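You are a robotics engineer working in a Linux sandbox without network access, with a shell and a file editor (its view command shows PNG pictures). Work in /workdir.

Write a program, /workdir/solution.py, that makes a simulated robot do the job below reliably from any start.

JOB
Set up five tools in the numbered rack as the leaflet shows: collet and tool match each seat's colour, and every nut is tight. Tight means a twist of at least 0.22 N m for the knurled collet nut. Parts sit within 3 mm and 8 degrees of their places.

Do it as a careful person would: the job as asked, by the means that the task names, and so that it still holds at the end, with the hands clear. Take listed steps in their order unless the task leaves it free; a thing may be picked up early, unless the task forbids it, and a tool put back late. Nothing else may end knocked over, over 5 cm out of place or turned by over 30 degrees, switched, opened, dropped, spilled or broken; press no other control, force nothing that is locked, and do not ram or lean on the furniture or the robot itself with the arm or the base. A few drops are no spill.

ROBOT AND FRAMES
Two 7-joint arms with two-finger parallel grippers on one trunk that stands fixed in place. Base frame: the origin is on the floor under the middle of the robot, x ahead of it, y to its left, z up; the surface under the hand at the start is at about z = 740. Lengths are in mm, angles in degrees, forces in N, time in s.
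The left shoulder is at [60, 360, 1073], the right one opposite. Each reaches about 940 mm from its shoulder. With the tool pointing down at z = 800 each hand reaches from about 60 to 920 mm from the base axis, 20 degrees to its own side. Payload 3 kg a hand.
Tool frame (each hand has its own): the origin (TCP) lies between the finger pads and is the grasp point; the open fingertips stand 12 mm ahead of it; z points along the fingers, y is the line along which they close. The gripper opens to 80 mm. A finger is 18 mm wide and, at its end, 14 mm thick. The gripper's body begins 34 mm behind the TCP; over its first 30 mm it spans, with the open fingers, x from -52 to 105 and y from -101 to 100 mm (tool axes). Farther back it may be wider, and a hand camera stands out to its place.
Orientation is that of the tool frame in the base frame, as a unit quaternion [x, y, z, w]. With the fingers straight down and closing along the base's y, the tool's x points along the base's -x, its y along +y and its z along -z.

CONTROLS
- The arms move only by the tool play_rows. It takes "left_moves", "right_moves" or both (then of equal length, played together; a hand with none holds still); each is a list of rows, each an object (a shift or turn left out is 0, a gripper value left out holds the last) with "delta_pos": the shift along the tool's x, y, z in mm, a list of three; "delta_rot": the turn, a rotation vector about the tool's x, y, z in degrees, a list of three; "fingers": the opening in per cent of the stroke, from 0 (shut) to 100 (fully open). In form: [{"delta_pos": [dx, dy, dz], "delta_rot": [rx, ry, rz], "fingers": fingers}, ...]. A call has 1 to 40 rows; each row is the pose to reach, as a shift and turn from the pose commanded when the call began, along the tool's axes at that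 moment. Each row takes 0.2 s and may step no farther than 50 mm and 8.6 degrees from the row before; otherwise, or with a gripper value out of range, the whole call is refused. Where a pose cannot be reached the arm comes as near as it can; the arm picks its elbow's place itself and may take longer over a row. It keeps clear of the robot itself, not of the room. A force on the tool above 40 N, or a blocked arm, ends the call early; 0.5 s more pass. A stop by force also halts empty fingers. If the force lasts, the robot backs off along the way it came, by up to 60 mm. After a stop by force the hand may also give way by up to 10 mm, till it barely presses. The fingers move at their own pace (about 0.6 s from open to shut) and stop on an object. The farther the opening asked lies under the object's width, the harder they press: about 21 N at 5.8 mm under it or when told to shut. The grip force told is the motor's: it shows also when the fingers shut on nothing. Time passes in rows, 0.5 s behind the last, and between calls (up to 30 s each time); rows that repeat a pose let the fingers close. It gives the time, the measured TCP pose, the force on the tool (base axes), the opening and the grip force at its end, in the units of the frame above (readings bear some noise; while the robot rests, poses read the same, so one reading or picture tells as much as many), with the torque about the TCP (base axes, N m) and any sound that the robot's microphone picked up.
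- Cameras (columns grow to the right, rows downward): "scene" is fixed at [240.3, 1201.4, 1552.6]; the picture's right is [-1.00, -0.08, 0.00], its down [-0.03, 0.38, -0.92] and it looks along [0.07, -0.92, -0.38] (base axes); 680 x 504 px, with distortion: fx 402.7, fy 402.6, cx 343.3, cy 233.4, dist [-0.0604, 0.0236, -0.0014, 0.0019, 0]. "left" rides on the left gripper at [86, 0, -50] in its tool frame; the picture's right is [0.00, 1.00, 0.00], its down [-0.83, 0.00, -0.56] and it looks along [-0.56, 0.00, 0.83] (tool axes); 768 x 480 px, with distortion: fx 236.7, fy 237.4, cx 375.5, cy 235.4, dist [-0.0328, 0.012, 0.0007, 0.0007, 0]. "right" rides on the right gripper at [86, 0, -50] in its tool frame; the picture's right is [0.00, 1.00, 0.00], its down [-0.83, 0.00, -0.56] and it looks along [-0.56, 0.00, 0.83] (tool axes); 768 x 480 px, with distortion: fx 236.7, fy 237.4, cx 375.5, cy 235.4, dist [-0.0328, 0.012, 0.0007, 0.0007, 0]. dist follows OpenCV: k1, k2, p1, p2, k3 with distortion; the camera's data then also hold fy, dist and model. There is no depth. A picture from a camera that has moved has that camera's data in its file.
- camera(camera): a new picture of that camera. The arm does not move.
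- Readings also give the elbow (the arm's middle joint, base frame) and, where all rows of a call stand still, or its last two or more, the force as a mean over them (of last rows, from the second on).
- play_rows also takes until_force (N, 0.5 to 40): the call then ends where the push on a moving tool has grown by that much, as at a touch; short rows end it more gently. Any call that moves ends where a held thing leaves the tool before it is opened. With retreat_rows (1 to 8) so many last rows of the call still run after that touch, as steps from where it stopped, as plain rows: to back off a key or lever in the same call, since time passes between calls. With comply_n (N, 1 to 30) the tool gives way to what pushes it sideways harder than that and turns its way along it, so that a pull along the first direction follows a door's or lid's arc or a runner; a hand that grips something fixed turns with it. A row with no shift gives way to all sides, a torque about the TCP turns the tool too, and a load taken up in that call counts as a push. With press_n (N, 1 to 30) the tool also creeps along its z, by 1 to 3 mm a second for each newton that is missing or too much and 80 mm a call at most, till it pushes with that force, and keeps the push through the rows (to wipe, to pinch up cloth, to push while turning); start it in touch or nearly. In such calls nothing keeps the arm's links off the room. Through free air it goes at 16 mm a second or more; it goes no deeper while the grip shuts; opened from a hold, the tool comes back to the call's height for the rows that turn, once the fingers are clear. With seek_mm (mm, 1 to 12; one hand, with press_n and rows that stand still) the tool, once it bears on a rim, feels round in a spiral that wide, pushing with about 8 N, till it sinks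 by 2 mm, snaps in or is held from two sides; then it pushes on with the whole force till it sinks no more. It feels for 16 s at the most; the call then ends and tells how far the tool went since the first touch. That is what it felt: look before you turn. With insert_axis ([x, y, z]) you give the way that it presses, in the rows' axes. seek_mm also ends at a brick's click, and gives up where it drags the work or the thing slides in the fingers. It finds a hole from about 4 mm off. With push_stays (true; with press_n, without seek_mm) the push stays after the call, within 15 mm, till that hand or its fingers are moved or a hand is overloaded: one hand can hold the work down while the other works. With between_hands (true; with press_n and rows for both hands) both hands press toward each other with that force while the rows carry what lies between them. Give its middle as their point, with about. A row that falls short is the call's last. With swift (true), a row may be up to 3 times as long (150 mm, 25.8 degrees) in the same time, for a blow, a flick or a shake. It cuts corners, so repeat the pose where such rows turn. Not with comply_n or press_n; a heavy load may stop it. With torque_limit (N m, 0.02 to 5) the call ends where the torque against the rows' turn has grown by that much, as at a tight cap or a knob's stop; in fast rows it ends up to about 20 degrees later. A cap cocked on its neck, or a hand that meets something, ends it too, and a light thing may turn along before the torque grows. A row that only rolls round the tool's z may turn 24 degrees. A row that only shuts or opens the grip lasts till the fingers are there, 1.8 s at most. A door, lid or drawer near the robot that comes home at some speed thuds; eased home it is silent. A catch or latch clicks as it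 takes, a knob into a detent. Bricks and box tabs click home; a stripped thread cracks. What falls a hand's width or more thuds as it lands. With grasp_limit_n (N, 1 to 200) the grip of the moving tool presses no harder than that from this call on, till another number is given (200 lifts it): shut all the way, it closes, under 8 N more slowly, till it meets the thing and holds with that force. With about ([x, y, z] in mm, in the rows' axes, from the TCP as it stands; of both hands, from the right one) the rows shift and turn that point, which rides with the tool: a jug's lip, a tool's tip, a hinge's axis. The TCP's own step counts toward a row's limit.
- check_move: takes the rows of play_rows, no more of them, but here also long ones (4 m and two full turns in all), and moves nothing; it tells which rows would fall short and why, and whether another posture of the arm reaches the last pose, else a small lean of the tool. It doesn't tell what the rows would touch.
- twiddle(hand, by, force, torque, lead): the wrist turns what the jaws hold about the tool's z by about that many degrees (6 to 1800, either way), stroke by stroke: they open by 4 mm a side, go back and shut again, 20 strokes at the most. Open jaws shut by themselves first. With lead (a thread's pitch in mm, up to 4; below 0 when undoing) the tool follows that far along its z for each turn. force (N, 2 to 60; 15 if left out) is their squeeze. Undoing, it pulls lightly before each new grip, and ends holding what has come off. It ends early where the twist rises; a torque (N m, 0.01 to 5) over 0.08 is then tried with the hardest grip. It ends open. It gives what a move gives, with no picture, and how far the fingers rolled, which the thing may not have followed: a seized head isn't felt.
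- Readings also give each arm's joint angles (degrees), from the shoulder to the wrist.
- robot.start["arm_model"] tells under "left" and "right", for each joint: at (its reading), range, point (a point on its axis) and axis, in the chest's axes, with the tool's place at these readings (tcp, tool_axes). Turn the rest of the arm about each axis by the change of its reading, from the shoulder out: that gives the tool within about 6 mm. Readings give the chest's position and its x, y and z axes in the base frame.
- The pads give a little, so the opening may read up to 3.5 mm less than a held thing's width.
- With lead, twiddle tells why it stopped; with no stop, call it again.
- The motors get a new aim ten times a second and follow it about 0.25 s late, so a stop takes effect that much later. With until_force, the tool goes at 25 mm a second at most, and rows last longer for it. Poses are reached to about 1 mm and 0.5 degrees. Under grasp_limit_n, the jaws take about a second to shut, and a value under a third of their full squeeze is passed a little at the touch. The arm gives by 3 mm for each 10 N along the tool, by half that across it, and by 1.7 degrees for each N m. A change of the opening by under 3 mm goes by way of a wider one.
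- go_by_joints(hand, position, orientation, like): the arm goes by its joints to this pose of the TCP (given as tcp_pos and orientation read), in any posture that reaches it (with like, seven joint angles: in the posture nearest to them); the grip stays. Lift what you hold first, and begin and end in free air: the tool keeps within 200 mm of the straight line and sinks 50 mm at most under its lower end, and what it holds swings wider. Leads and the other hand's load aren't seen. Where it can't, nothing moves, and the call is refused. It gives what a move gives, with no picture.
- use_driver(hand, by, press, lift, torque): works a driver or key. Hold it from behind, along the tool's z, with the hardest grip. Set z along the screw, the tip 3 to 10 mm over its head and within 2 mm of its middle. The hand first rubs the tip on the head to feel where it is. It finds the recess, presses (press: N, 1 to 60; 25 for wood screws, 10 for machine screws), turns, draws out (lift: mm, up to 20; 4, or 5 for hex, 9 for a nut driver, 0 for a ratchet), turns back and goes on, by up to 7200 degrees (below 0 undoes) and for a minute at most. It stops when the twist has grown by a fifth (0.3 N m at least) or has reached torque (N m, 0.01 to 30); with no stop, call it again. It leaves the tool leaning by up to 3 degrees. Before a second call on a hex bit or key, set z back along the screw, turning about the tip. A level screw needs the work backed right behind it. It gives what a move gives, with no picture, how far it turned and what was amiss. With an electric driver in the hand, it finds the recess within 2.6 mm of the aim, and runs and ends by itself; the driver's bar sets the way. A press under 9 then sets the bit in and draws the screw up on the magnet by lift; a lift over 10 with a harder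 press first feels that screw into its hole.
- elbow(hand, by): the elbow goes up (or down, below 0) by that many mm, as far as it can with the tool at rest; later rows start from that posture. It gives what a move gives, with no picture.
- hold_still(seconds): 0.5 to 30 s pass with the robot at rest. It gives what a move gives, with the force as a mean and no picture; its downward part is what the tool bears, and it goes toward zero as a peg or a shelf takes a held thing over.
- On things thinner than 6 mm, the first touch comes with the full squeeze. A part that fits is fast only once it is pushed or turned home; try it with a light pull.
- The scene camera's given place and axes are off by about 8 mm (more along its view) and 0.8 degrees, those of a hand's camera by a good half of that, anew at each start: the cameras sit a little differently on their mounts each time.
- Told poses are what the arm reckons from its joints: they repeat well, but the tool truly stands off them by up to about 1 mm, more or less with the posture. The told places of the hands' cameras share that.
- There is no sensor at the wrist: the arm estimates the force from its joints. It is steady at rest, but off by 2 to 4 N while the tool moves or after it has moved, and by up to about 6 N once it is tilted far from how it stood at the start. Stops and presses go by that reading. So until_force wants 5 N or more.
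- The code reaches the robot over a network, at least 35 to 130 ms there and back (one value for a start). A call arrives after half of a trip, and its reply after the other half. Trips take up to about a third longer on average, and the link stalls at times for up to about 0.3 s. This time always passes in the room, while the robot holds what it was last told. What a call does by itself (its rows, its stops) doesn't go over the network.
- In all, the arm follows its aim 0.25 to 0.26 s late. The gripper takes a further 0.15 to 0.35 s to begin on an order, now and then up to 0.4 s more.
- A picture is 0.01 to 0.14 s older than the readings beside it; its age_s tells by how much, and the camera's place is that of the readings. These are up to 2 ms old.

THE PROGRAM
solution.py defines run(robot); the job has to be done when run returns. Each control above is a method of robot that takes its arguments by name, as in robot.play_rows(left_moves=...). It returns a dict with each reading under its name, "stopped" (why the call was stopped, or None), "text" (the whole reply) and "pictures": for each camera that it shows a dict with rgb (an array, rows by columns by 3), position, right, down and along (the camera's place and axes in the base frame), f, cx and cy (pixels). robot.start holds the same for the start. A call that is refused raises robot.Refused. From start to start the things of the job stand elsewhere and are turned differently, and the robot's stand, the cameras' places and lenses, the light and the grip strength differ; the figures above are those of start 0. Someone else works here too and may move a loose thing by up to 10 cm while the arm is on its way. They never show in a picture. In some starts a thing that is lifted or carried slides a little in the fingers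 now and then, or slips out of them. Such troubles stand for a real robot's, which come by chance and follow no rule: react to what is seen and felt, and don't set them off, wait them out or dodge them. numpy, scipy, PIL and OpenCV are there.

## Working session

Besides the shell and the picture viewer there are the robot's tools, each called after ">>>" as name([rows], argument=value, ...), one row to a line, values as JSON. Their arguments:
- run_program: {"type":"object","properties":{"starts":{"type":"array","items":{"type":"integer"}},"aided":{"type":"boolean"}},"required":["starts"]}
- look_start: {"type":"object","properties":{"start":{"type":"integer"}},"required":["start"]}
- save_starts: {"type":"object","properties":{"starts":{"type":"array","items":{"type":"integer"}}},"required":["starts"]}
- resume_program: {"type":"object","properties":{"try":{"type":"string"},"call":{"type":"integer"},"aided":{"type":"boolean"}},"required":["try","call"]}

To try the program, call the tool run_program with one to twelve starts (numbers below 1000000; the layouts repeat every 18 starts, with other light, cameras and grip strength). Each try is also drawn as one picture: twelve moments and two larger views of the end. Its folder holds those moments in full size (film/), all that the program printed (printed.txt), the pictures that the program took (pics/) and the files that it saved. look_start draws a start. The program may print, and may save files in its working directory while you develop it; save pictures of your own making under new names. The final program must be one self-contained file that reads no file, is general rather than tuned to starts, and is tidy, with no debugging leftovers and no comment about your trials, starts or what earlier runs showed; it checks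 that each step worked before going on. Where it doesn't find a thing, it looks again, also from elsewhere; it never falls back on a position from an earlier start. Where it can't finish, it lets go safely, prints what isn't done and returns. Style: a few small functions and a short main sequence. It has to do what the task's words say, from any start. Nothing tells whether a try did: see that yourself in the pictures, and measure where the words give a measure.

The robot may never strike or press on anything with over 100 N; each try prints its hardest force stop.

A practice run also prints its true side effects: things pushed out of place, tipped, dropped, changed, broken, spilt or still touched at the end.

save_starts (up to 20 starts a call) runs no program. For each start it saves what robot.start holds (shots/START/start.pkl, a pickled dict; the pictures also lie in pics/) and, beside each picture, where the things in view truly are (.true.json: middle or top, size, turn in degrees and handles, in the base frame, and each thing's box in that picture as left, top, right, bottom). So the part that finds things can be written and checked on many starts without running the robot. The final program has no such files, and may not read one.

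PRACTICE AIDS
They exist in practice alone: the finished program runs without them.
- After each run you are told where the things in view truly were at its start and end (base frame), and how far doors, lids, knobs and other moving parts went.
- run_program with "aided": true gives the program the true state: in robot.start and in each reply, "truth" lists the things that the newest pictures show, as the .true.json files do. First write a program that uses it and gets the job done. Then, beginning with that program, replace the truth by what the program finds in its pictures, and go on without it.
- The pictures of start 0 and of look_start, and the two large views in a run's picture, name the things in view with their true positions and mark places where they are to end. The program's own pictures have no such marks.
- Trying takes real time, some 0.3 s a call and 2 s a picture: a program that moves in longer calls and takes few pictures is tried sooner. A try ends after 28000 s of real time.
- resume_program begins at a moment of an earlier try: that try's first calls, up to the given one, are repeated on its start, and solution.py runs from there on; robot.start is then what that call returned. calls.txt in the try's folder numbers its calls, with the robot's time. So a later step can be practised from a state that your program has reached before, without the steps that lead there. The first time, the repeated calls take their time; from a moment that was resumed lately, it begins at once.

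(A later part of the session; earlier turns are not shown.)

>>> run_program(starts=[18,21,26], aided=true)

```text
start 18: the program ran to its end; ended at 659 s after 401 calls; force stops 0; side effects: none; picture: runs/020_start18/film.png
truly, at the start (base frame, mm): tool holder middle [452.0, 386.0, 760.0], turned 91.0 degrees; red collet middle [886.0, -175.0, 756.0], turned -80.0 degrees; red banded ball mill middle [705.0, -151.0, 781.0], turned -90.0 degrees; tool holder middle [474.0, 225.0, 762.0], turned 168.0 degrees; yellow collet middle [833.0, 123.0, 756.0], turned 91.0 degrees; yellow banded spot drill middle [657.0, -151.0, 781.0], turned -90.0 degrees; tool holder middle [773.0, 361.0, 761.0], turned 79.0 degrees; green collet middle [709.0, 10.0, 756.0], turned -137.0 degrees; green banded chamfer mill middle [753.0, -151.0, 781.0], turned -90.0 degrees; tool holder middle [817.0, 317.0, 760.0], turned 13.0 degrees; blue collet middle [533.0, 77.0, 756.0], turned -172.0 degrees; blue banded twist drill middle [801.0, -151.0, 781.0], turned -90.0 degrees; tool holder middle [809.0, 250.0, 762.0], turned -53.0 degrees; white collet middle [714.0, 202.0, 756.0], turned -123.0 degrees; white banded end mill middle [609.0, -151.0, 781.0], turned -90.0 degrees; knurled collet nut middle [622.0, -337.0, 752.0], turned 80.0 degrees
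truly, at the end (base frame, mm): tool holder middle [630.0, 2.0, 807.0], turned 90.0 degrees; red collet middle [886.0, -175.0, 756.0], turned -80.0 degrees; red banded ball mill middle [705.0, -151.0, 781.0], turned -90.0 degrees; tool holder middle [630.0, 76.0, 807.0], turned 89.0 degrees; yellow collet middle [629.0, 224.0, 862.0], turned 90.0 degrees; yellow banded spot drill middle [657.0, -151.0, 781.0], turned -90.0 degrees; tool holder middle [630.0, 298.0, 807.0], turned -90.0 degrees; green collet middle [629.0, 150.0, 862.0], turned -137.0 degrees; green banded chamfer mill middle [753.0, -151.0, 781.0], turned -90.0 degrees; tool holder middle [629.0, 151.0, 807.0], turned -90.0 degrees; blue collet middle [630.0, 77.0, 862.0], turned -172.0 degrees; blue banded twist drill middle [801.0, -151.0, 781.0], turned -90.0 degrees; tool holder middle [630.0, 224.0, 807.0], turned -90.0 degrees; white collet middle [630.0, 2.0, 862.0], turned -123.0 degrees; white banded end mill middle [609.0, -151.0, 781.0], turned -90.0 degrees; knurled collet nut middle [622.0, -337.0, 752.0], turned 80.0 degrees

start 21: the program ran to its end; ended at 1294 s after 852 calls; force stops 0; side effects: none; picture: runs/020_start21/film.png
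truly, at the start (base frame, mm): tool holder middle [718.0, 85.0, 760.0], turned 161.0 degrees; red collet middle [469.0, -255.0, 756.0], turned 62.0 degrees; red banded ball mill middle [655.0, -351.0, 781.0], turned -90.0 degrees; tool holder middle [404.0, 50.0, 762.0], turned -18.0 degrees; yellow collet middle [664.0, -56.0, 756.0], turned -121.0 degrees; yellow banded spot drill middle [607.0, -351.0, 781.0], turned -90.0 degrees; tool holder middle [465.0, 164.0, 762.0], turned 84.0 degrees; green collet middle [586.0, -424.0, 756.0], turned -14.0 degrees; green banded chamfer mill middle [703.0, -351.0, 781.0], turned -90.0 degrees; tool holder middle [818.0, 245.0, 762.0], turned 51.0 degrees; blue collet middle [680.0, -131.0, 756.0], turned -28.0 degrees; blue banded twist drill middle [751.0, -351.0, 781.0], turned -90.0 degrees; tool holder middle [795.0, 381.0, 762.0], turned 154.0 degrees; white collet middle [472.0, -38.0, 756.0], turned -85.0 degrees; white banded end mill middle [559.0, -351.0, 781.0], turned -90.0 degrees; knurled collet nut middle [490.0, -431.0, 752.0], turned -46.0 degrees
truly, at the end (base frame, mm): tool holder middle [580.0, 98.0, 807.0], turned 90.0 degrees; red collet middle [580.0, 98.0, 862.0], turned 72.0 degrees; red banded ball mill middle [579.0, 99.0, 883.0], turned -90.0 degrees; tool holder middle [580.0, -198.0, 807.0], turned -91.0 degrees; yellow banded spot drill middle [579.0, 24.0, 883.0], turned -92.0 degrees; tool holder middle [580.0, -124.0, 807.0], turned 90.0 degrees; green banded chamfer mill middle [579.0, -50.0, 883.0], turned -90.0 degrees; tool holder middle [580.0, 24.0, 807.0], turned -91.0 degrees; blue banded twist drill middle [580.0, -125.0, 883.0], turned -96.0 degrees; tool holder middle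 [580.0, -50.0, 807.0], turned 90.0 degrees; white banded end mill middle [580.0, -199.0, 883.0], turned -82.0 degrees; knurled collet nut middle [580.0, 24.0, 874.0], turned -142.0 degrees; knurled collet nut middle [580.0, -124.0, 874.0], turned -34.0 degrees; knurled collet nut middle [580.0, -50.0, 874.0], turned 96.0 degrees; knurled collet nut middle [580.0, -198.0, 874.0], turned 46.0 degrees; knurled collet nut middle [406.0, -227.0, 752.0], turned 87.0 degrees

start 26: the program ran to its end; ended at 476 s after 265 calls; force stops 0; side effects: none; picture: runs/020_start26/film.png
truly, at the start (base frame, mm): tool holder middle [681.0, 339.0, 761.0], turned 100.0 degrees; red collet middle [459.0, 182.0, 756.0], turned 97.0 degrees; red banded ball mill middle [655.0, -151.0, 781.0], turned -90.0 degrees; tool holder middle [462.0, 252.0, 760.0], turned 3.0 degrees; yellow collet middle [635.0, -205.0, 756.0], turned -16.0 degrees; yellow banded spot drill middle [607.0, -151.0, 781.0], turned -90.0 degrees; tool holder middle [855.0, 461.0, 762.0], turned -107.0 degrees; green collet middle [696.0, 229.0, 756.0], turned -93.0 degrees; green banded chamfer mill middle [703.0, -151.0, 781.0], turned -90.0 degrees; tool holder middle [455.0, 376.0, 762.0], turned -1.0 degrees; blue collet middle [382.0, -19.0, 756.0], turned 62.0 degrees; blue banded twist drill middle [751.0, -151.0, 781.0], turned -90.0 degrees; tool holder middle [556.0, 557.0, 762.0], turned 10.0 degrees; white collet middle [485.0, 19.0, 756.0], turned -15.0 degrees; white banded end mill middle [559.0, -151.0, 781.0], turned -90.0 degrees; knurled collet nut middle [730.0, -26.0, 752.0], turned -44.0 degrees
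truly, at the end (base frame, mm): tool holder middle [682.0, 336.0, 761.0], turned 102.0 degrees; red collet middle [459.0, 182.0, 756.0], turned 97.0 degrees; red banded ball mill middle [655.0, -151.0, 781.0], turned -90.0 degrees; tool holder middle [580.0, 2.0, 807.0], turned 90.0 degrees; yellow collet middle [635.0, -205.0, 756.0], turned -16.0 degrees; yellow banded spot drill middle [607.0, -151.0, 781.0], turned -90.0 degrees; tool holder middle [580.0, 150.0, 807.0], turned -91.0 degrees; green collet middle [696.0, 229.0, 756.0], turned -93.0 degrees; green banded chamfer mill middle [703.0, -151.0, 781.0], turned -90.0 degrees; tool holder middle [580.0, 76.0, 807.0], turned -91.0 degrees; blue collet middle [382.0, -19.0, 756.0], turned 62.0 degrees; blue banded twist drill middle [751.0, -151.0, 781.0], turned -90.0 degrees; tool holder middle [580.0, 224.0, 807.0], turned 89.0 degrees; white collet middle [485.0, 19.0, 756.0], turned -15.0 degrees; white banded end mill middle [559.0, -151.0, 781.0], turned -90.0 degrees; knurled collet nut middle [730.0, -26.0, 752.0], turned -44.0 degrees
```

```bash
cd /workdir; ls; wc -l src/*.py; cat lg.sh; cat build.sh; cat dev/wrap.py
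```

```text
build.sh
crop.py
dev
ed.py
lg.sh
mont.py
pics
runs
shots
solution.py
src
start0
tab.py
v
   60 src/a_head.py
  124 src/b_shapes.py
   87 src/c_view.py
  184 src/d_fixtures.py
   92 src/e_parts.py
  244 src/f_arm.py
  106 src/g_plan.py
  141 src/h_look.py
  271 src/i_job.py
 1309 total
#!/bin/bash
sed -e 's/np.float64//g; s/ q \[.*\]//; s/  */ /g; s/\[ /[/g; s/ \]/]/g; s/\[0\. 0\. 1\.\] //; s/the force on the tool changed by.*/F/' "$@" | grep -v "!!.*: F$" | cut -c1-200
#!/bin/bash
# build.sh final | build.sh dev [try call nsteps [experiment.py]]
cd /workdir
if [ "$1" = final ]; then cat src/*.py | grep -v '# DEV' > solution.py
else { cat src/*.py dev/wrap.py; if [ -n "$2" ]; then echo "RESUME = ('$2', $3, $4)"; [ -n "$5" ] && cat $5; else echo "RESUME = None"; fi; } > solution.py; fi
python -c "exec(open('solution.py').read())" && wc -l solution.py


import pickle, time, traceback, glob
import builtins
def print(*a, **k):
    with open('log.txt', 'a') as f: builtins.print(*a, **k, file=f)
np.set_printoptions(suppress=True, precision=2, linewidth=220)
def LEAN(h): return np.degrees(np.arctan2(h.axis[0], -h.axis[2]))
def TRUE(arm, part):
    words = part.shape.name.split()
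    c = [t for t in arm.robot.truth or [] if words[0] in t['name'] and (len(words) == 1 or ('collet' in t['name']) == (words[1] == 'collet'))]
    if not c: return ''
    t = min(c, key=lambda t: norm(np.array(t['centre']) - part.middle)); e = part.middle - t['centre']
    return f"| err {e.round(1)} tilt {t.get('tilt')}" if norm(e) < 60 else '| far'
class Proxy:
    def __init__(s, robot, n=0): s.r, s.n, s.start, s.Refused, s.truth, s.t = robot, n, robot.start, robot.Refused, None, 0
    def __getattr__(s, name):
        def call(**kw):
            s.n += 1; r = getattr(s.r, name)(**kw); s.t = r.get('t', s.t)
            if name == 'camera': s.truth = r.get('truth'); print(f'[{s.n}]', end=' ')
            else: s.last = r
            x = {k: str(v)[:90] for k, v in r.items() if k not in ('t', 'text', 'pictures', 'truth', 'chest position', 'chest axes', 'taken', 'head pan, tilt') and not k.startswith(('left_', 'right_', 'stopped in')) and 'joints allow' not in k and v is not None}
            if (x and not ('torque_limit' in kw)) or name == 'go_by_joints': print(f'  !! [{s.n}] {name}', x)
            return r
        return call
class Pk(pickle.Pickler):
    def persistent_id(s, o):
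        if isinstance(o, Shape): return 'S' + o.name
        if isinstance(o, Proxy): return 'R'
        if isinstance(o, type) and globals().get(o.__name__) is o: return 'C' + o.__name__
def CHECKPOINT(step, arms, bench, seat, colour):
    r = arms[0].robot; print(f'\n== {step.__name__} {colour} call {r.n} t {r.t:.0f} real {time.time() - T0:.0f}')
    with open(f'state{r.n}.pkl', 'wb') as f: Pk(f).dump((step.__name__, arms, bench, colour))
real_run = run
def run(robot):
    global T0, survey, persist
    T0 = time.time(); r = Proxy(robot)
    try:
        if 'arm_model' in robot.start and not RESUME: return real_run(r)
        class Up(pickle.Unpickler):
            def persistent_load(s, i): return r if i == 'R' else globals()[i[1:]] if i[0] == 'C' else next(x for x in SHAPES if x.name == i[1:])
        r.n = RESUME[1]; name, arms, bench, colour = Up(open(f'/workdir/runs/{RESUME[0]}/state{r.n}.pkl', 'rb')).load()
        todo = [(s, seat, c) for s in (fit_holder, fit_collet, fit_tool, fit_nut) for seat, c in reversed(list(zip(bench.rack.at(SEATS), SHANKS)))]
        k = [(s.__name__, c) for s, _, c in todo].index((name, colour))
        if 'EXPERIMENT' in globals(): return EXPERIMENT(arms, bench, todo[k:])
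        for s, seat, c in todo[k:k + RESUME[2]]: persist(s, arms, bench, seat, c)
    except Exception: print(traceback.format_exc()[-1500:])
    finally: print(f'end t {r.t:.0f} real {time.time() - T0:.0f} cpu {time.process_time():.0f}')
```

```bash
cd /workdir; cat src/a_head.py src/b_shapes.py src/c_view.py
```

```text
"""Set up five tools in the numbered rack: holders, then collets, then tools, then nuts, done up tight.

Lengths are in mm and angles in degrees; places are in the base frame unless said otherwise.
"""
import contextlib
import functools
import itertools
from dataclasses import dataclass, replace

import cv2
import numpy as np
from scipy import ndimage
from scipy.optimize import approx_fprime, least_squares
from scipy.spatial import cKDTree
from scipy.spatial.transform import Rotation, Slerp

X, Y, Z = np.eye(3)
TABLE = 740.0


# ---------------------------------------------------------------- geometry

def norm(v):
    return np.linalg.norm(v, axis=-1)


def unit(v):
    return v / np.maximum(norm(v), 1e-9)[..., None]


def turn(axis, degrees):
    return Rotation.from_rotvec(np.multiply.outer(np.radians(degrees), axis)).as_matrix()


def rotvec(matrix):
    return np.degrees(Rotation.from_matrix(matrix).as_rotvec())


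def down(yaw=0.0, pitch=0.0):
    """Tool axes with the fingers down; a positive pitch leans the fingers toward the camera's side."""
    return turn(Z, yaw) @ np.diag([-1.0, 1.0, -1.0]) @ turn(Y, pitch)


def lattice(xs, ys, zs):
    return np.stack(np.meshgrid(xs, ys, zs, indexing="ij"), -1).astype(float)


def circle(radius, count):
    angles = np.arange(count) * 2 * np.pi / count
    return radius * np.c_[np.cos(angles), np.sin(angles), np.zeros(count)]


def frames(axes, toward):
    """Frames, as rows, with z along the axes and x as near to a given way as can be."""
    side = unit(np.cross(axes, toward))
    return np.stack([np.cross(side, axes), side, axes], -2)


def disc(radius):
    return np.uint8(np.hypot(*np.ogrid[-radius:radius + 1, -radius:radius + 1]) < radius + 0.5)


# ---------------------------------------------------------------- what the things look like

WOOD = np.array([0.60, 0.46, 0.34])
SHANKS = {"red": 8, "yellow": 6, "green": 12, "blue": 7, "white": 10}
FLUTES = {"red": "mirror", "yellow": "mirror", "green": "mirror", "blue": "black", "white": "black"}
MATERIALS = [*SHANKS, "steel", "slate", "black", "wood", "mirror"]
RACK_TOP = TABLE + 72
SEATS = lattice([0], np.arange(2, -3, -1) * 74, [0]).reshape(-1, 3)  # from the middle of the rack's top
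LABELS = SEATS + [-32.8, 21.5, 0]
RANDOM = np.random.default_rng(0)


class Shape:
    """A turned part. Its profile runs from the bottom round the outside into the bore: (height, radius, material)."""

    def __init__(self, name, profile, mark, rests):
        self.name, self.profile = name, profile
        self.mark = mark  # its most telling patch: material, height, size
        self.rests = rests  # the tilts at which it can lie
        self.heights, self.radii = np.array([row[:2] for row in profile], float).T
        self.half = self.heights.max()
        self.cloud = self.surface(2.0)[0]

    def surface(self, step):
        points, labels = [], []
        for (h0, r0, _), (h1, r1, material) in itertools.pairwise(self.profile):
            for h, r in np.linspace((h0, r0), (h1, r1), int(np.hypot(h1 - h0, r1 - r0) / step) + 2):
                points.append(circle(r, int(2 * np.pi * r / step) + 1) + h * Z)
                labels += [MATERIALS.index(material)] * len(points[-1])
        return np.vstack(points), np.array(labels)

    def depth(self, axes):
        """How far below its middle the part reaches."""
        up = np.clip(axes[..., 2:], -1, 1)
        return (self.radii * np.sqrt(1 - up ** 2) - self.heights * up).max(-1)

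    def sketches(self):
        """The sketches for every 6 degrees between the part's axis and the line of sight."""
        cell = norm(self.cloud).max() / 70
        points, labels = self.surface(cell / 2)
        rings = [circle(radius, 300) + height * Z for height, radius in zip(self.heights, self.radii)]
        flanks = [points[points[:, 1] == 0] @ turn(Z, angle) for angle in (90, -90)]
        sides = (sketch(points, labels, np.vstack(rings + flanks), angle, cell) for angle in range(0, 181, 6))
        return [np.array(column) for column in zip(*sides)]


def sketch(points, labels, curves, angle, cell):
    """What shows of a surface from one side: patches and their materials, edges with their normals and materials."""
    def cells(places):
        return tuple((np.rint(places @ frame[:, :2] / cell).astype(int) + 80).T)

    def spread(weights, pairs):
        total = np.cumsum(weights * (np.arange(161) >= 80))
        rows, columns = np.divmod(np.searchsorted(total, (np.arange(pairs) + RANDOM.random(pairs)) / pairs * total[-1]), 161)
        return np.tile(rows, 2), np.tile(columns, 2)

    def mirrored(vectors):
        return np.float32(vectors * np.repeat([[1, 1, 1], [1, -1, 1]], len(vectors) // 2, 0))

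    frame = turn(Y, angle)
    order = np.argsort(points @ frame[:, 2])
    nearest = np.full((161, 161), -1)
    nearest[cells(points[order])] = order
    image, depth = np.where(nearest < 0, -1, labels[nearest]), np.where(nearest < 0, -99, points[nearest] @ frame[:, 2])
    normals, share, rim = np.zeros(image.shape + (3,)), np.zeros(image.shape), np.zeros(image.shape, bool)
    for label in np.unique(image)[1:]:
        patch = ndimage.binary_opening(image == label)
        slope = np.stack(np.gradient(cv2.GaussianBlur(patch.astype(float), None, 2)), -1)
        normals[patch] = -unit(slope[patch]) @ frame.T[:2]
        rim |= patch & ~ndimage.binary_erosion(patch)
        share[patch] = 3 if MATERIALS[label] in SHANKS else 0.5 if MATERIALS[label] == "mirror" else 1
    inner, edge = spread(share * ~rim, 24), spread(share * rim, 52)
    curves = curves[curves @ frame[:, 2] > ndimage.minimum_filter(depth, 3)[cells(curves)] - cell]
    edges = curves[cKDTree(curves @ frame[:, :2] / cell + 80).query(np.transpose(edge) + normals[edge] @ frame[:, :2] / 2)[1]]
    return mirrored(points[nearest[inner]]), image[inner], mirrored(edges), mirrored(normals[edge]), image[edge]


def collet_shape(colour):
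    bore = SHANKS[colour] / 2 + 0.2
    profile = [(-10, 0, ""), (-10, bore, "black"), (-16, bore, "black"), (-16, 6.5, "mirror"), (7, 9.5, "mirror"),
               (8, 8.8, "mirror"), (16, 8.8, colour), (16, bore, colour), (0, bore, "black"), (0, 0, "black")]
    return Shape(f"{colour} collet", profile, (colour, 14, 7), (0, 83, 180))


def tool_shape(colour):
    radius, flutes = SHANKS[colour] / 2, FLUTES[colour]
    profile = [(-37.5, 0, ""), (-37.5, radius, "mirror"), (-1, radius, "mirror"), (9, radius, colour),
               (12, radius, "mirror"), (36, radius, flutes), (37.5, 0, flutes)]
    return Shape(f"{colour} tool", profile, (colour, 4, 4), (90,))


HOLDER = Shape("holder", [(-61, 0, ""), (-61, 4, "black"), (-56, 5.2, "black"), (-53, 3, "black"), (-46, 3, "black"),
                          (-46, 7.5, "black"), (-43, 8.2, "black"), (6.5, 15.9, "steel"), (6.5, 23, "black"),
                          (24.5, 23, "black"), (24.5, 12, "black"), (48.5, 12, "black"), (61.5, 12.4, "mirror"),
                          (61.5, 10, "black"), (40, 7, "black"), (40, 0, "black")],
               ("black", 20, 14), (0, 15, 76, 90, 180))
NUT = Shape("nut", [(6, 0, ""), (6, 12, "black"), (-12, 12, "black"), (-12, 17, "steel"), (9, 17, "mirror"),
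                    (12, 14.5, "mirror"), (12, 6.8, "steel"), (7, 6.8, "black"), (7, 0, "black")],
            ("steel", 12, 11), (0, 90, 180))
COLLETS = {colour: collet_shape(colour) for colour in SHANKS}
TOOLS = {colour: tool_shape(colour) for colour in SHANKS}


@dataclass(eq=False)
class Part:
    shape: Shape
    middle: np.ndarray
    axis: np.ndarray
    score: float = 1.0

    def at(self, height):
        return self.middle + height * self.axis

    def cloud(self):
        return self.middle + self.shape.cloud @ frames(self.axis, X + 0.1 * Y)

    def core(self):
        """Points along the axis and the part's radius at each."""
        heights = np.linspace(-0.7, 0.7, 9) * self.shape.half
        cloud = self.shape.cloud
        return self.at(heights[:, None]), np.array([norm(cloud[abs(cloud[:, 2] - h) < 2, :2]).max() for h in heights])


# ---------------------------------------------------------------- pictures

class View:
    """A hand camera's picture, corrected for its mount and its colour cast, with each pixel's likely material."""

    def __init__(self, picture, mount, gain):
        self.picture = picture
        self.remount(mount)
        self.log = np.log(picture["rgb"] * gain + 0.02).astype(np.float32)
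        looks = materials(cv2.GaussianBlur(self.log, None, 0.6))
        self.materials = np.uint8(255 * np.vstack([looks[material] for material in MATERIALS]))
        self.clear = np.zeros(self.log.shape[:2], np.float32)  # where the gripper hides nothing
        self.clear[3:285, 3:-3] = 1

    def remount(self, mount):
        told = np.array([self.picture[axis] for axis in ("right", "down", "along")]).T
        self.axes = told @ turn(mount[3:], 1)
        self.eye = self.picture["position"] + told @ mount[:3]

    def unmask(self, palm, *fingers):
        """Open the view between and beside the fingers, given by their points, down to the edge of the palm."""
        self.clear[3:int(self.pixels(palm)[0, 1]), 3:-3] = 1
        for finger in fingers:
            cv2.fillConvexPoly(self.clear, cv2.convexHull(np.int32(self.pixels(finger).round())), 0)

    def pixels(self, points):
        f, fy, cx, cy = (float(self.picture[name]) for name in ("f", "fy", "cx", "cy"))
        k1, k2, p1, p2, k3 = map(float, self.picture["dist"])
        local = (np.float32(points) - np.float32(self.eye)) @ np.float32(self.axes)
        depth = np.maximum(local[..., 2], 1)
        x, y = local[..., 0] / depth, local[..., 1] / depth
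        r = np.minimum(x * x + y * y, 5)
        scale = 1 + r * (k1 + r * (k2 + r * k3)) + 2 * (p1 * y + p2 * x)
        return np.stack([f * (x * scale + p2 * r) + cx, fy * (y * scale + p1 * r) + cy], -1)

    def looks_like(self, material, pixels):
        """How much pixels look like a material, given by its name or by a number for each pixel."""
        number = MATERIALS.index(material) if isinstance(material, str) else material
        return sample(self.materials, pixels + np.float32(np.multiply.outer(number, [0, len(self.log)]))) / np.float32(255)


def materials(log):
    """How much each pixel looks like each material, from 0 to 1."""
    def over(value, limit, softness=0.05):
        return 0.5 + 0.5 * np.tanh((value - limit) / (2 * softness))

    light = np.exp(log).mean(2)
    redness, blueness = log[..., 0] - log[..., 1], log[..., 2] - log[..., 1]
    grey = over(0.19, np.hypot(redness - 0.05, blueness + 0.04), 0.02)
    wood = over(0.2, np.hypot(redness - 0.3, blueness + 0.38), 0.02) * over(light, 0.11, 0.015)
    lit, area = (cv2.GaussianBlur(image, None, 25) + 0.02 for image in (wood * light / 0.48, wood))
    light = light / (lit / area) ** 0.8  # the wood nearby tells how deep the shade is
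    return {"red": over(redness, 0.6) * over(blueness, -0.5) * over(light, 0.12, 0.02),
            "yellow": over(-0.75, blueness) * over(0.42, redness, 0.02) * over(light, 0.2, 0.02),
            "green": over(-0.12, redness) * over(-0.2, blueness),
            "blue": over(-0.1, redness) * over(blueness, 0.17),
            "white": grey * over(light, 0.42),
            "steel": grey * over(light, 0.27, 0.03),
            "slate": grey * over(0.45, light, 0.03),
            "mirror": 0.5 + 0.5 * grey * over(light, 0.2, 0.03),
            "black": over(0.22, light, 0.025),
            "wood": wood}


def colour_gain(pictures):
    """The gain per colour that gives the bench's wood its usual look."""
    return WOOD / np.median(np.vstack([picture["rgb"][:285:4, ::4].reshape(-1, 3) for picture in pictures]), 0)


def sample(image, pixels):
    """Bilinear values of an image at any array of pixel places; 0 outside it."""
    flat = pixels.reshape(-1, 2)
    padded = np.pad(flat, ((0, -len(flat) % 512), (0, 0))).reshape(-1, 512, 2)
    values = cv2.remap(image, padded, None, cv2.INTER_LINEAR).reshape((-1,) + image.shape[2:])
    return values[:len(flat)].reshape(pixels.shape[:-1] + image.shape[2:])


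def fused(views, material, points):
    """How much points in space look like a material, trusting most the views from right above them."""
    total, weights = 0, 1e-3
    for view in views:
        pixels = view.pixels(points)
        weight = sample(view.clear, pixels) * unit(np.float32(view.eye - points))[..., 2] ** 8
        total, weights = total + weight * view.looks_like(material, pixels), weights + weight
    return total / weights
```

```bash
cd /workdir; cat src/d_fixtures.py src/e_parts.py
```

```text
# ---------------------------------------------------------------- finding the fixtures

@dataclass
class Fixture:
    """A thing that stands flat on the bench: the middle of its top and its turn."""
    top: np.ndarray
    yaw: float

    def at(self, points):
        return self.top + points @ turn(Z, self.yaw).T


def outline(half_x, half_y):
    along = np.linspace(-0.95, 0.95, 8)
    corners = np.vstack([lattice(along, [-1, 1], [0]).reshape(-1, 3), lattice([-1, 1], along, [0]).reshape(-1, 3)])
    return corners * [half_x, half_y, 0]


def rectangle(material, half_x, half_y):
    """Marks of a rectangle: its material lies just inside of its outline, and not just outside."""
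    return [(material, outline(half_x + d, half_y + d), -np.sign(d) / 2) for d in (-7, -2, 2, 7)]


def find_fixture(views, height, marks):
    """Where marks (material, points, weight) on a level face fit the views best, and how well."""
    corner, cell = np.array([200.0, -700.0]), 2.0
    plane = lattice(corner[0] + cell * np.arange(500), corner[1] + cell * np.arange(700), [height])[:, :, 0]
    maps = {material: fused(views, material, plane) for material in {mark[0] for mark in marks}}
    best = (0, Fixture(np.array([650, 0, height]), 0.0))
    for reach, step, swing, notch in (((300, 560), 8, 30, 3), ((9, 9), 0.5, 3, 0.2)):
        found = best[1]
        tops = found.top + lattice(*(np.arange(-r, r, step) for r in reach), [0]).reshape(-1, 3)
        for yaw in found.yaw + np.arange(-swing, swing + notch, notch):
            score = 0
            for material, points, weight in marks:
                cells = np.float32((tops[:, None, :2] + (points @ turn(Z, yaw).T)[:, :2] - corner) / cell)
                score = score + weight * sample(maps[material], cells[..., ::-1]).mean(1)
            if score.max() > best[0]:
                best = (score.max(), Fixture(tops[score.argmax()], yaw))
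    return best


def find_rack(views):
    marks = [(colour, LABELS, 1) for colour in SHANKS if colour != "white"]
    marks += [(colour, LABELS - 37 * Y, -1) for colour in SHANKS if colour != "white"]
    return find_fixture(views, RACK_TOP, marks + 3 * rectangle("steel", 42, 190))


def find_leaflet(views):
    """The middle of the leaflet's foot."""
    foot = lattice([0], np.linspace(-205, 205, 42), [0]).reshape(-1, 3)
    inner, outer = (lattice([6, 12], np.r_[ends, -ends], [0]).reshape(-1, 3) for ends in np.array([[190, 198, 205], [216, 224, 232]]))
    marks = [("steel", foot + d * X, np.sign(d) / 2) for d in (-9, -3, 3, 9)]
    return find_fixture(views, TABLE, marks + [("steel", inner, 0.3), ("steel", outer, -0.3), ("white", foot + 130 * X, 0.5)])


def read_labels(views, rack):
    """The colour of each seat's label."""
    window = rack.at(LABELS[:, None] + lattice(range(-12, 13, 3), range(-15, 16, 3), [0]).reshape(-1, 3))
    looks = {colour: fused(views, colour, window).mean(1) * (colour != "white") for colour in SHANKS}
    return max(itertools.permutations(SHANKS), key=lambda order: sum(looks[c][i] for i, c in enumerate(order)))


def label_sightings(views, rack, colours, reach):
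    """The middle of each coloured label in each view that shows all of it: (view, label number, pixel)."""
    window = lattice(np.arange(-7 - reach, 7.1 + reach, 0.5), np.arange(-10 - reach, 10.1 + reach, 0.5), [0])
    for view, (number, colour) in itertools.product(views, enumerate(colours)):
        points = rack.at(LABELS[number] + window.reshape(-1, 3))
        pixels = view.pixels(points)
        weight = view.looks_like(colour, pixels) ** 2
        steep = unit(view.eye - points[0])[2] > 0.55
        if colour != "white" and steep and sample(view.clear, pixels).min() > 0.9 and 500 < weight.sum() < 1500:
            yield view, number, view.pixels(weight @ points / weight.sum())


def calibrate(views, rack, colours):
    """How a camera really sits on its mount, and where it then sees the rack, from the rack's labels."""
    def apply(guess):
        for view in views:
            view.remount(guess[:6])
        return Fixture(rack.top + np.r_[guess[6:8], 0], rack.yaw + guess[8])

    def misses(guess):
        labels = apply(guess).at(LABELS)
        errors = [(view.pixels(labels[number]) - pixel) / 0.4 for view, number, pixel in sightings]
        return np.r_[np.ravel(errors), guess / spread]

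    spread = np.array([8, 8, 8, 0.8, 0.8, 0.8, 20, 20, 2])
    guess = np.zeros(9)
    for reach in (9, 4, 3):
        sightings = list(label_sightings(views, apply(guess), colours, reach))
        guess = least_squares(misses, guess, lambda g: approx_fprime(g, misses, spread / 100), loss="soft_l1").x
    calibrate.info = (len(sightings), np.std(misses(guess)[:-9]) * 0.4, np.sqrt(np.diag(np.linalg.inv((lambda J: J.T @ J)(approx_fprime(guess, misses, spread / 100))))))  # DEV
    return guess[:6], apply(guess)


def grown(relief, margin):
    """A map of heights with all things wider by a margin."""
    return cv2.dilate(relief, disc(round(margin / Bench.CELL)))


class Bench:
    """The fixtures and the loose parts on the bench, with a map of how high things reach."""
    CORNER, CELL = np.array([150.0, -800.0]), 2.0
    GRID = lattice(CORNER[0] + CELL * np.arange(500), CORNER[1] + CELL * np.arange(820), [TABLE])[:, :, 0]

    def __init__(self):
        self.rack = self.stand = self.last_seen = None
        self.loose, self.seated, self.mirages = [], [], []
        self.solid = np.float32(self.GRID[..., 2])
        self.clutter = self.solid + 130

    def note_fixtures(self, views, rack):
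        self.rack = rack
        self.add(rack, 43, 191)
        self.add(rack, 13, 215, -60)
        self.add(rack, 9, 175, 7)
        score, self.stand = find_fixture(views, TABLE + 18, rectangle("slate", 119, 47))
        self.add(self.stand, 120, 48)
        self.info = [score, self.stand]  # DEV
        score, block = find_fixture(views, RACK_TOP, rectangle("blue", 104, 74.5))
        self.info += [score, block]  # DEV
        if score > 0.3:
            self.add(block, 105, 75.5)
        score, leaflet = find_leaflet(views)
        self.info += [score, leaflet]  # DEV
        if score > 0.9:
            self.add(Fixture(leaflet.at(146 * X), leaflet.yaw), 150, 216, 260, slope=np.tan(np.radians(60)))

    def add(self, fixture, half_x, half_y, height=0, slope=0):
        local = (self.GRID - fixture.top) @ turn(Z, fixture.yaw)
        inside = (abs(local[..., :2]) <= [half_x, half_y]).all(2)
        self.solid = np.maximum(self.solid, np.float32(inside * (fixture.top[2] + height + slope * local[..., 0])))

    @classmethod
    def cells(cls, points):
        return tuple(((points[..., i] - cls.CORNER[i]) / cls.CELL + 0.5).astype(int).clip(0, cls.GRID.shape[i] - 1) for i in (0, 1))

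    def area(self):
        return np.array([260, self.rack.top[1] - 620]), np.array([990, self.rack.top[1] + 530])

    def stack(self, seat):
        return [part for part in self.seated if norm((part.middle - seat)[:2]) < 20]

    def lacks(self, shape):
        return (len(SEATS) if shape in (HOLDER, NUT) else 1) - sum(part.shape is shape for part in self.seated)

    def rules_out(self, part):
        """Whether a part would be in a seated one, or where close looks have twice shown that there is none."""
        denials = sum(other.shape is part.shape and norm(other.middle - part.middle) < 10 for other in self.mirages)
        return denials > 1 or any(overlap(part, other) for other in self.seated)

    def floor(self, points):
        return self.solid[self.cells(points)]

    def relief(self, without=()):
        heights = np.maximum(self.solid, self.clutter)
        for part in self.loose + self.seated:
            if part not in without:
                cloud = part.cloud()
                np.maximum.at(heights, self.cells(cloud), np.float32(cloud[:, 2]))
        return heights

    def note_clutter(self, views):
        """Whatever else hides the wood from every side is taken to stand there."""
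        self.clutter[:] = TABLE
        standing = ~ndimage.binary_dilation(self.relief() > TABLE, disc(8))
        for height in range(4, 61, 8):
            points = self.GRID[standing] + height * Z
            bare = [sample(v.clear, p) * (v.looks_like("wood", p) + v.looks_like("yellow", p))
                    for v in views for p in [v.pixels(points)]]
            standing[standing] = np.max(bare, 0) < 0.6
            standing = ndimage.binary_opening(standing, disc(1))
            self.clutter[ndimage.binary_dilation(standing, disc(2))] = TABLE + height + 6

    def best_views(self, views, point, count=4):
        """The nearest views that have a free line of sight to a point."""
        def shows(view):
            line = np.linspace(point + 12 * Z, view.eye, 60)
            return sample(view.clear, view.pixels(point + circle(9, 4))).min() > 0.9 and all(line[:, 2] > self.floor(line))

        return sorted(filter(shows, views), key=lambda view: norm(view.eye - point))[:count]


# ---------------------------------------------------------------- finding the parts

def likeness(shape, views, middles, axes):
    """How well the views show a part in each of many poses, from about 0 to 1."""
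    total, weights = 0, 1e-9
    for view in views:
        sight = view.eye - middles
        angle = np.degrees(np.arccos(np.clip(np.sum(unit(sight) * axes, 1), -1, 1)))
        patches, paints, edges, normals, rims = (column[np.rint(angle / 6).astype(int)] for column in shape.sketches)
        frame, origin = np.float32(frames(axes, sight)), np.float32(middles[:, None])
        across = normals * np.float32(1.5 * norm(sight) / view.picture["f"]).clip(shape.radii.max() / 12)[:, None, None]
        on, inside, outside = (view.pixels(origin + p @ frame) for p in (patches, edges - across, edges + across))
        contrast = np.tanh(norm(sample(view.log, inside) - sample(view.log, outside)) / 0.6)
        polarity = view.looks_like(rims, inside) - view.looks_like(rims, outside)
        seen_on, seen_edge = sample(view.clear, on), sample(view.clear, outside)
        trust = (150 / norm(sight)) ** 2
        total = total + trust * (0.3 * (seen_on * view.looks_like(paints, on)).mean(1)
                                 + (seen_edge * (0.35 * contrast + 0.35 * polarity)).mean(1))
        weights = weights + trust * np.maximum(0.3 * seen_on.mean(1) + 0.7 * seen_edge.mean(1), 0.5)
    return total / weights


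def fit(shape, views, middles, axes, settle, shift=3.0, swing=8.0, rounds=9):
    """The best pose near some guesses; settle() turns any poses into ones that the part can really have."""
    for shrink in 0.7 ** np.arange(rounds):
        middles, axes = settle(middles, axes)
        scores = likeness(shape, views, middles, axes)
        best = np.argsort(-scores)[:8]
        part = Part(shape, middles[best[0]], axes[best[0]], scores[best[0]])
        if part.score < 0.4 - 0.25 * shrink:
            break
        kept = np.resize(best, 96 if swing else 40)
        noise = RANDOM.normal(size=(2, len(kept), 3)) * shrink
        noise[:, :len(best)] = 0
        middles, axes = middles[kept] + shift * noise[0], unit(axes[kept] + np.radians(swing) * noise[1])
    return part


def search(shape, views, bench, area, level, tilts, seeds=40):
    """The likeliest poses of parts that rest at a level within an area (low and high corner), the best first."""
    material, height, size = shape.mark
    ground = lattice(*(np.arange(low, high, 3) for low, high in zip(*area)), [level])[:, :, 0]
    axes = np.vstack([circle(np.sin(t), int(1 + 23.9 * np.sin(t))) + np.cos(t) * Z for t in np.radians(tilts)])
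    lifts = np.unique(np.rint((shape.depth(axes) + height * axes[:, 2]) / 4) * 4)
    marks = ndimage.gaussian_filter(np.max([fused(views, material, ground + lift * Z) for lift in lifts], 0), size / 6)
    promise = (marks - ndimage.grey_opening(marks, (1, 2 * size))).clip(None, marks - ndimage.grey_opening(marks, (2 * size, 1)))
    promise *= abs(bench.floor(ground) - level - 4) < 11
    offsets = lattice(*[np.linspace(-0.6, 0.6, 3 if len(axes) > 1 else 7) * size] * 2, [0]).reshape(-1, 1, 3)
    found = []
    while len(found) < seeds and promise.max() > 0.06:
        seed = ground[np.unravel_index(promise.argmax(), promise.shape)]
        promise[norm(ground - seed) < 1.6 * size] = 0
        if len(near := bench.best_views(views, seed + lifts[0] * Z)) > 1:
            guesses = (seed + offsets - height * axes).reshape(-1, 3), np.tile(axes, (len(offsets), 1))
            found.append(fit(shape, near, *guesses, resting(shape, level), swing=8 * (len(axes) > 1)))
    return distinct(found)


def refit(part, views, reach=6):
    """A resting part's pose as close views show it."""
    shape, swing = part.shape, 6 * (abs(part.axis[2]) < 0.999)
    middles = part.middle + lattice(*[np.arange(-reach, reach + 1, 1.5)] * 2, [0]).reshape(-1, 3)
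    settle = resting(shape, part.middle[2] - shape.depth(part.axis))
    part = fit(shape, views, middles, np.tile(part.axis, (len(middles), 1)), settle, 1.5, swing)
    return centred(part, views, lattice(*[np.linspace(-1.5, 1.5, 13)] * 2, [0]).reshape(-1, 3))


def centred(part, views, shifts):
    """The part at the middle of those shifts that the views support best."""
    scores = likeness(part.shape, views, part.middle + shifts, np.tile(part.axis, (len(shifts), 1)))
    weights = (scores - scores.max() + 0.04).clip(0)
    return replace(part, middle=part.middle + weights @ shifts / weights.sum(), score=scores.max())


def resting(shape, level):
    return lambda middles, axes: (np.c_[middles[:, :2], level + shape.depth(axes)], axes)


def distinct(parts):
    """Of parts that claim the same room, the one that shows best; a holder goes before smaller parts."""
    kept = []
    for part in sorted(parts, key=lambda part: -part.score - 0.1 * (part.shape is HOLDER)):
        if not any(overlap(part, other) for other in kept):
            kept.append(part)
    return kept


def overlap(one, other):
    (a, a_radii), (b, b_radii) = one.core(), other.core()
    return (norm(a[:, None] - b) < 0.55 * (a_radii[:, None] + b_radii)).any()
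```

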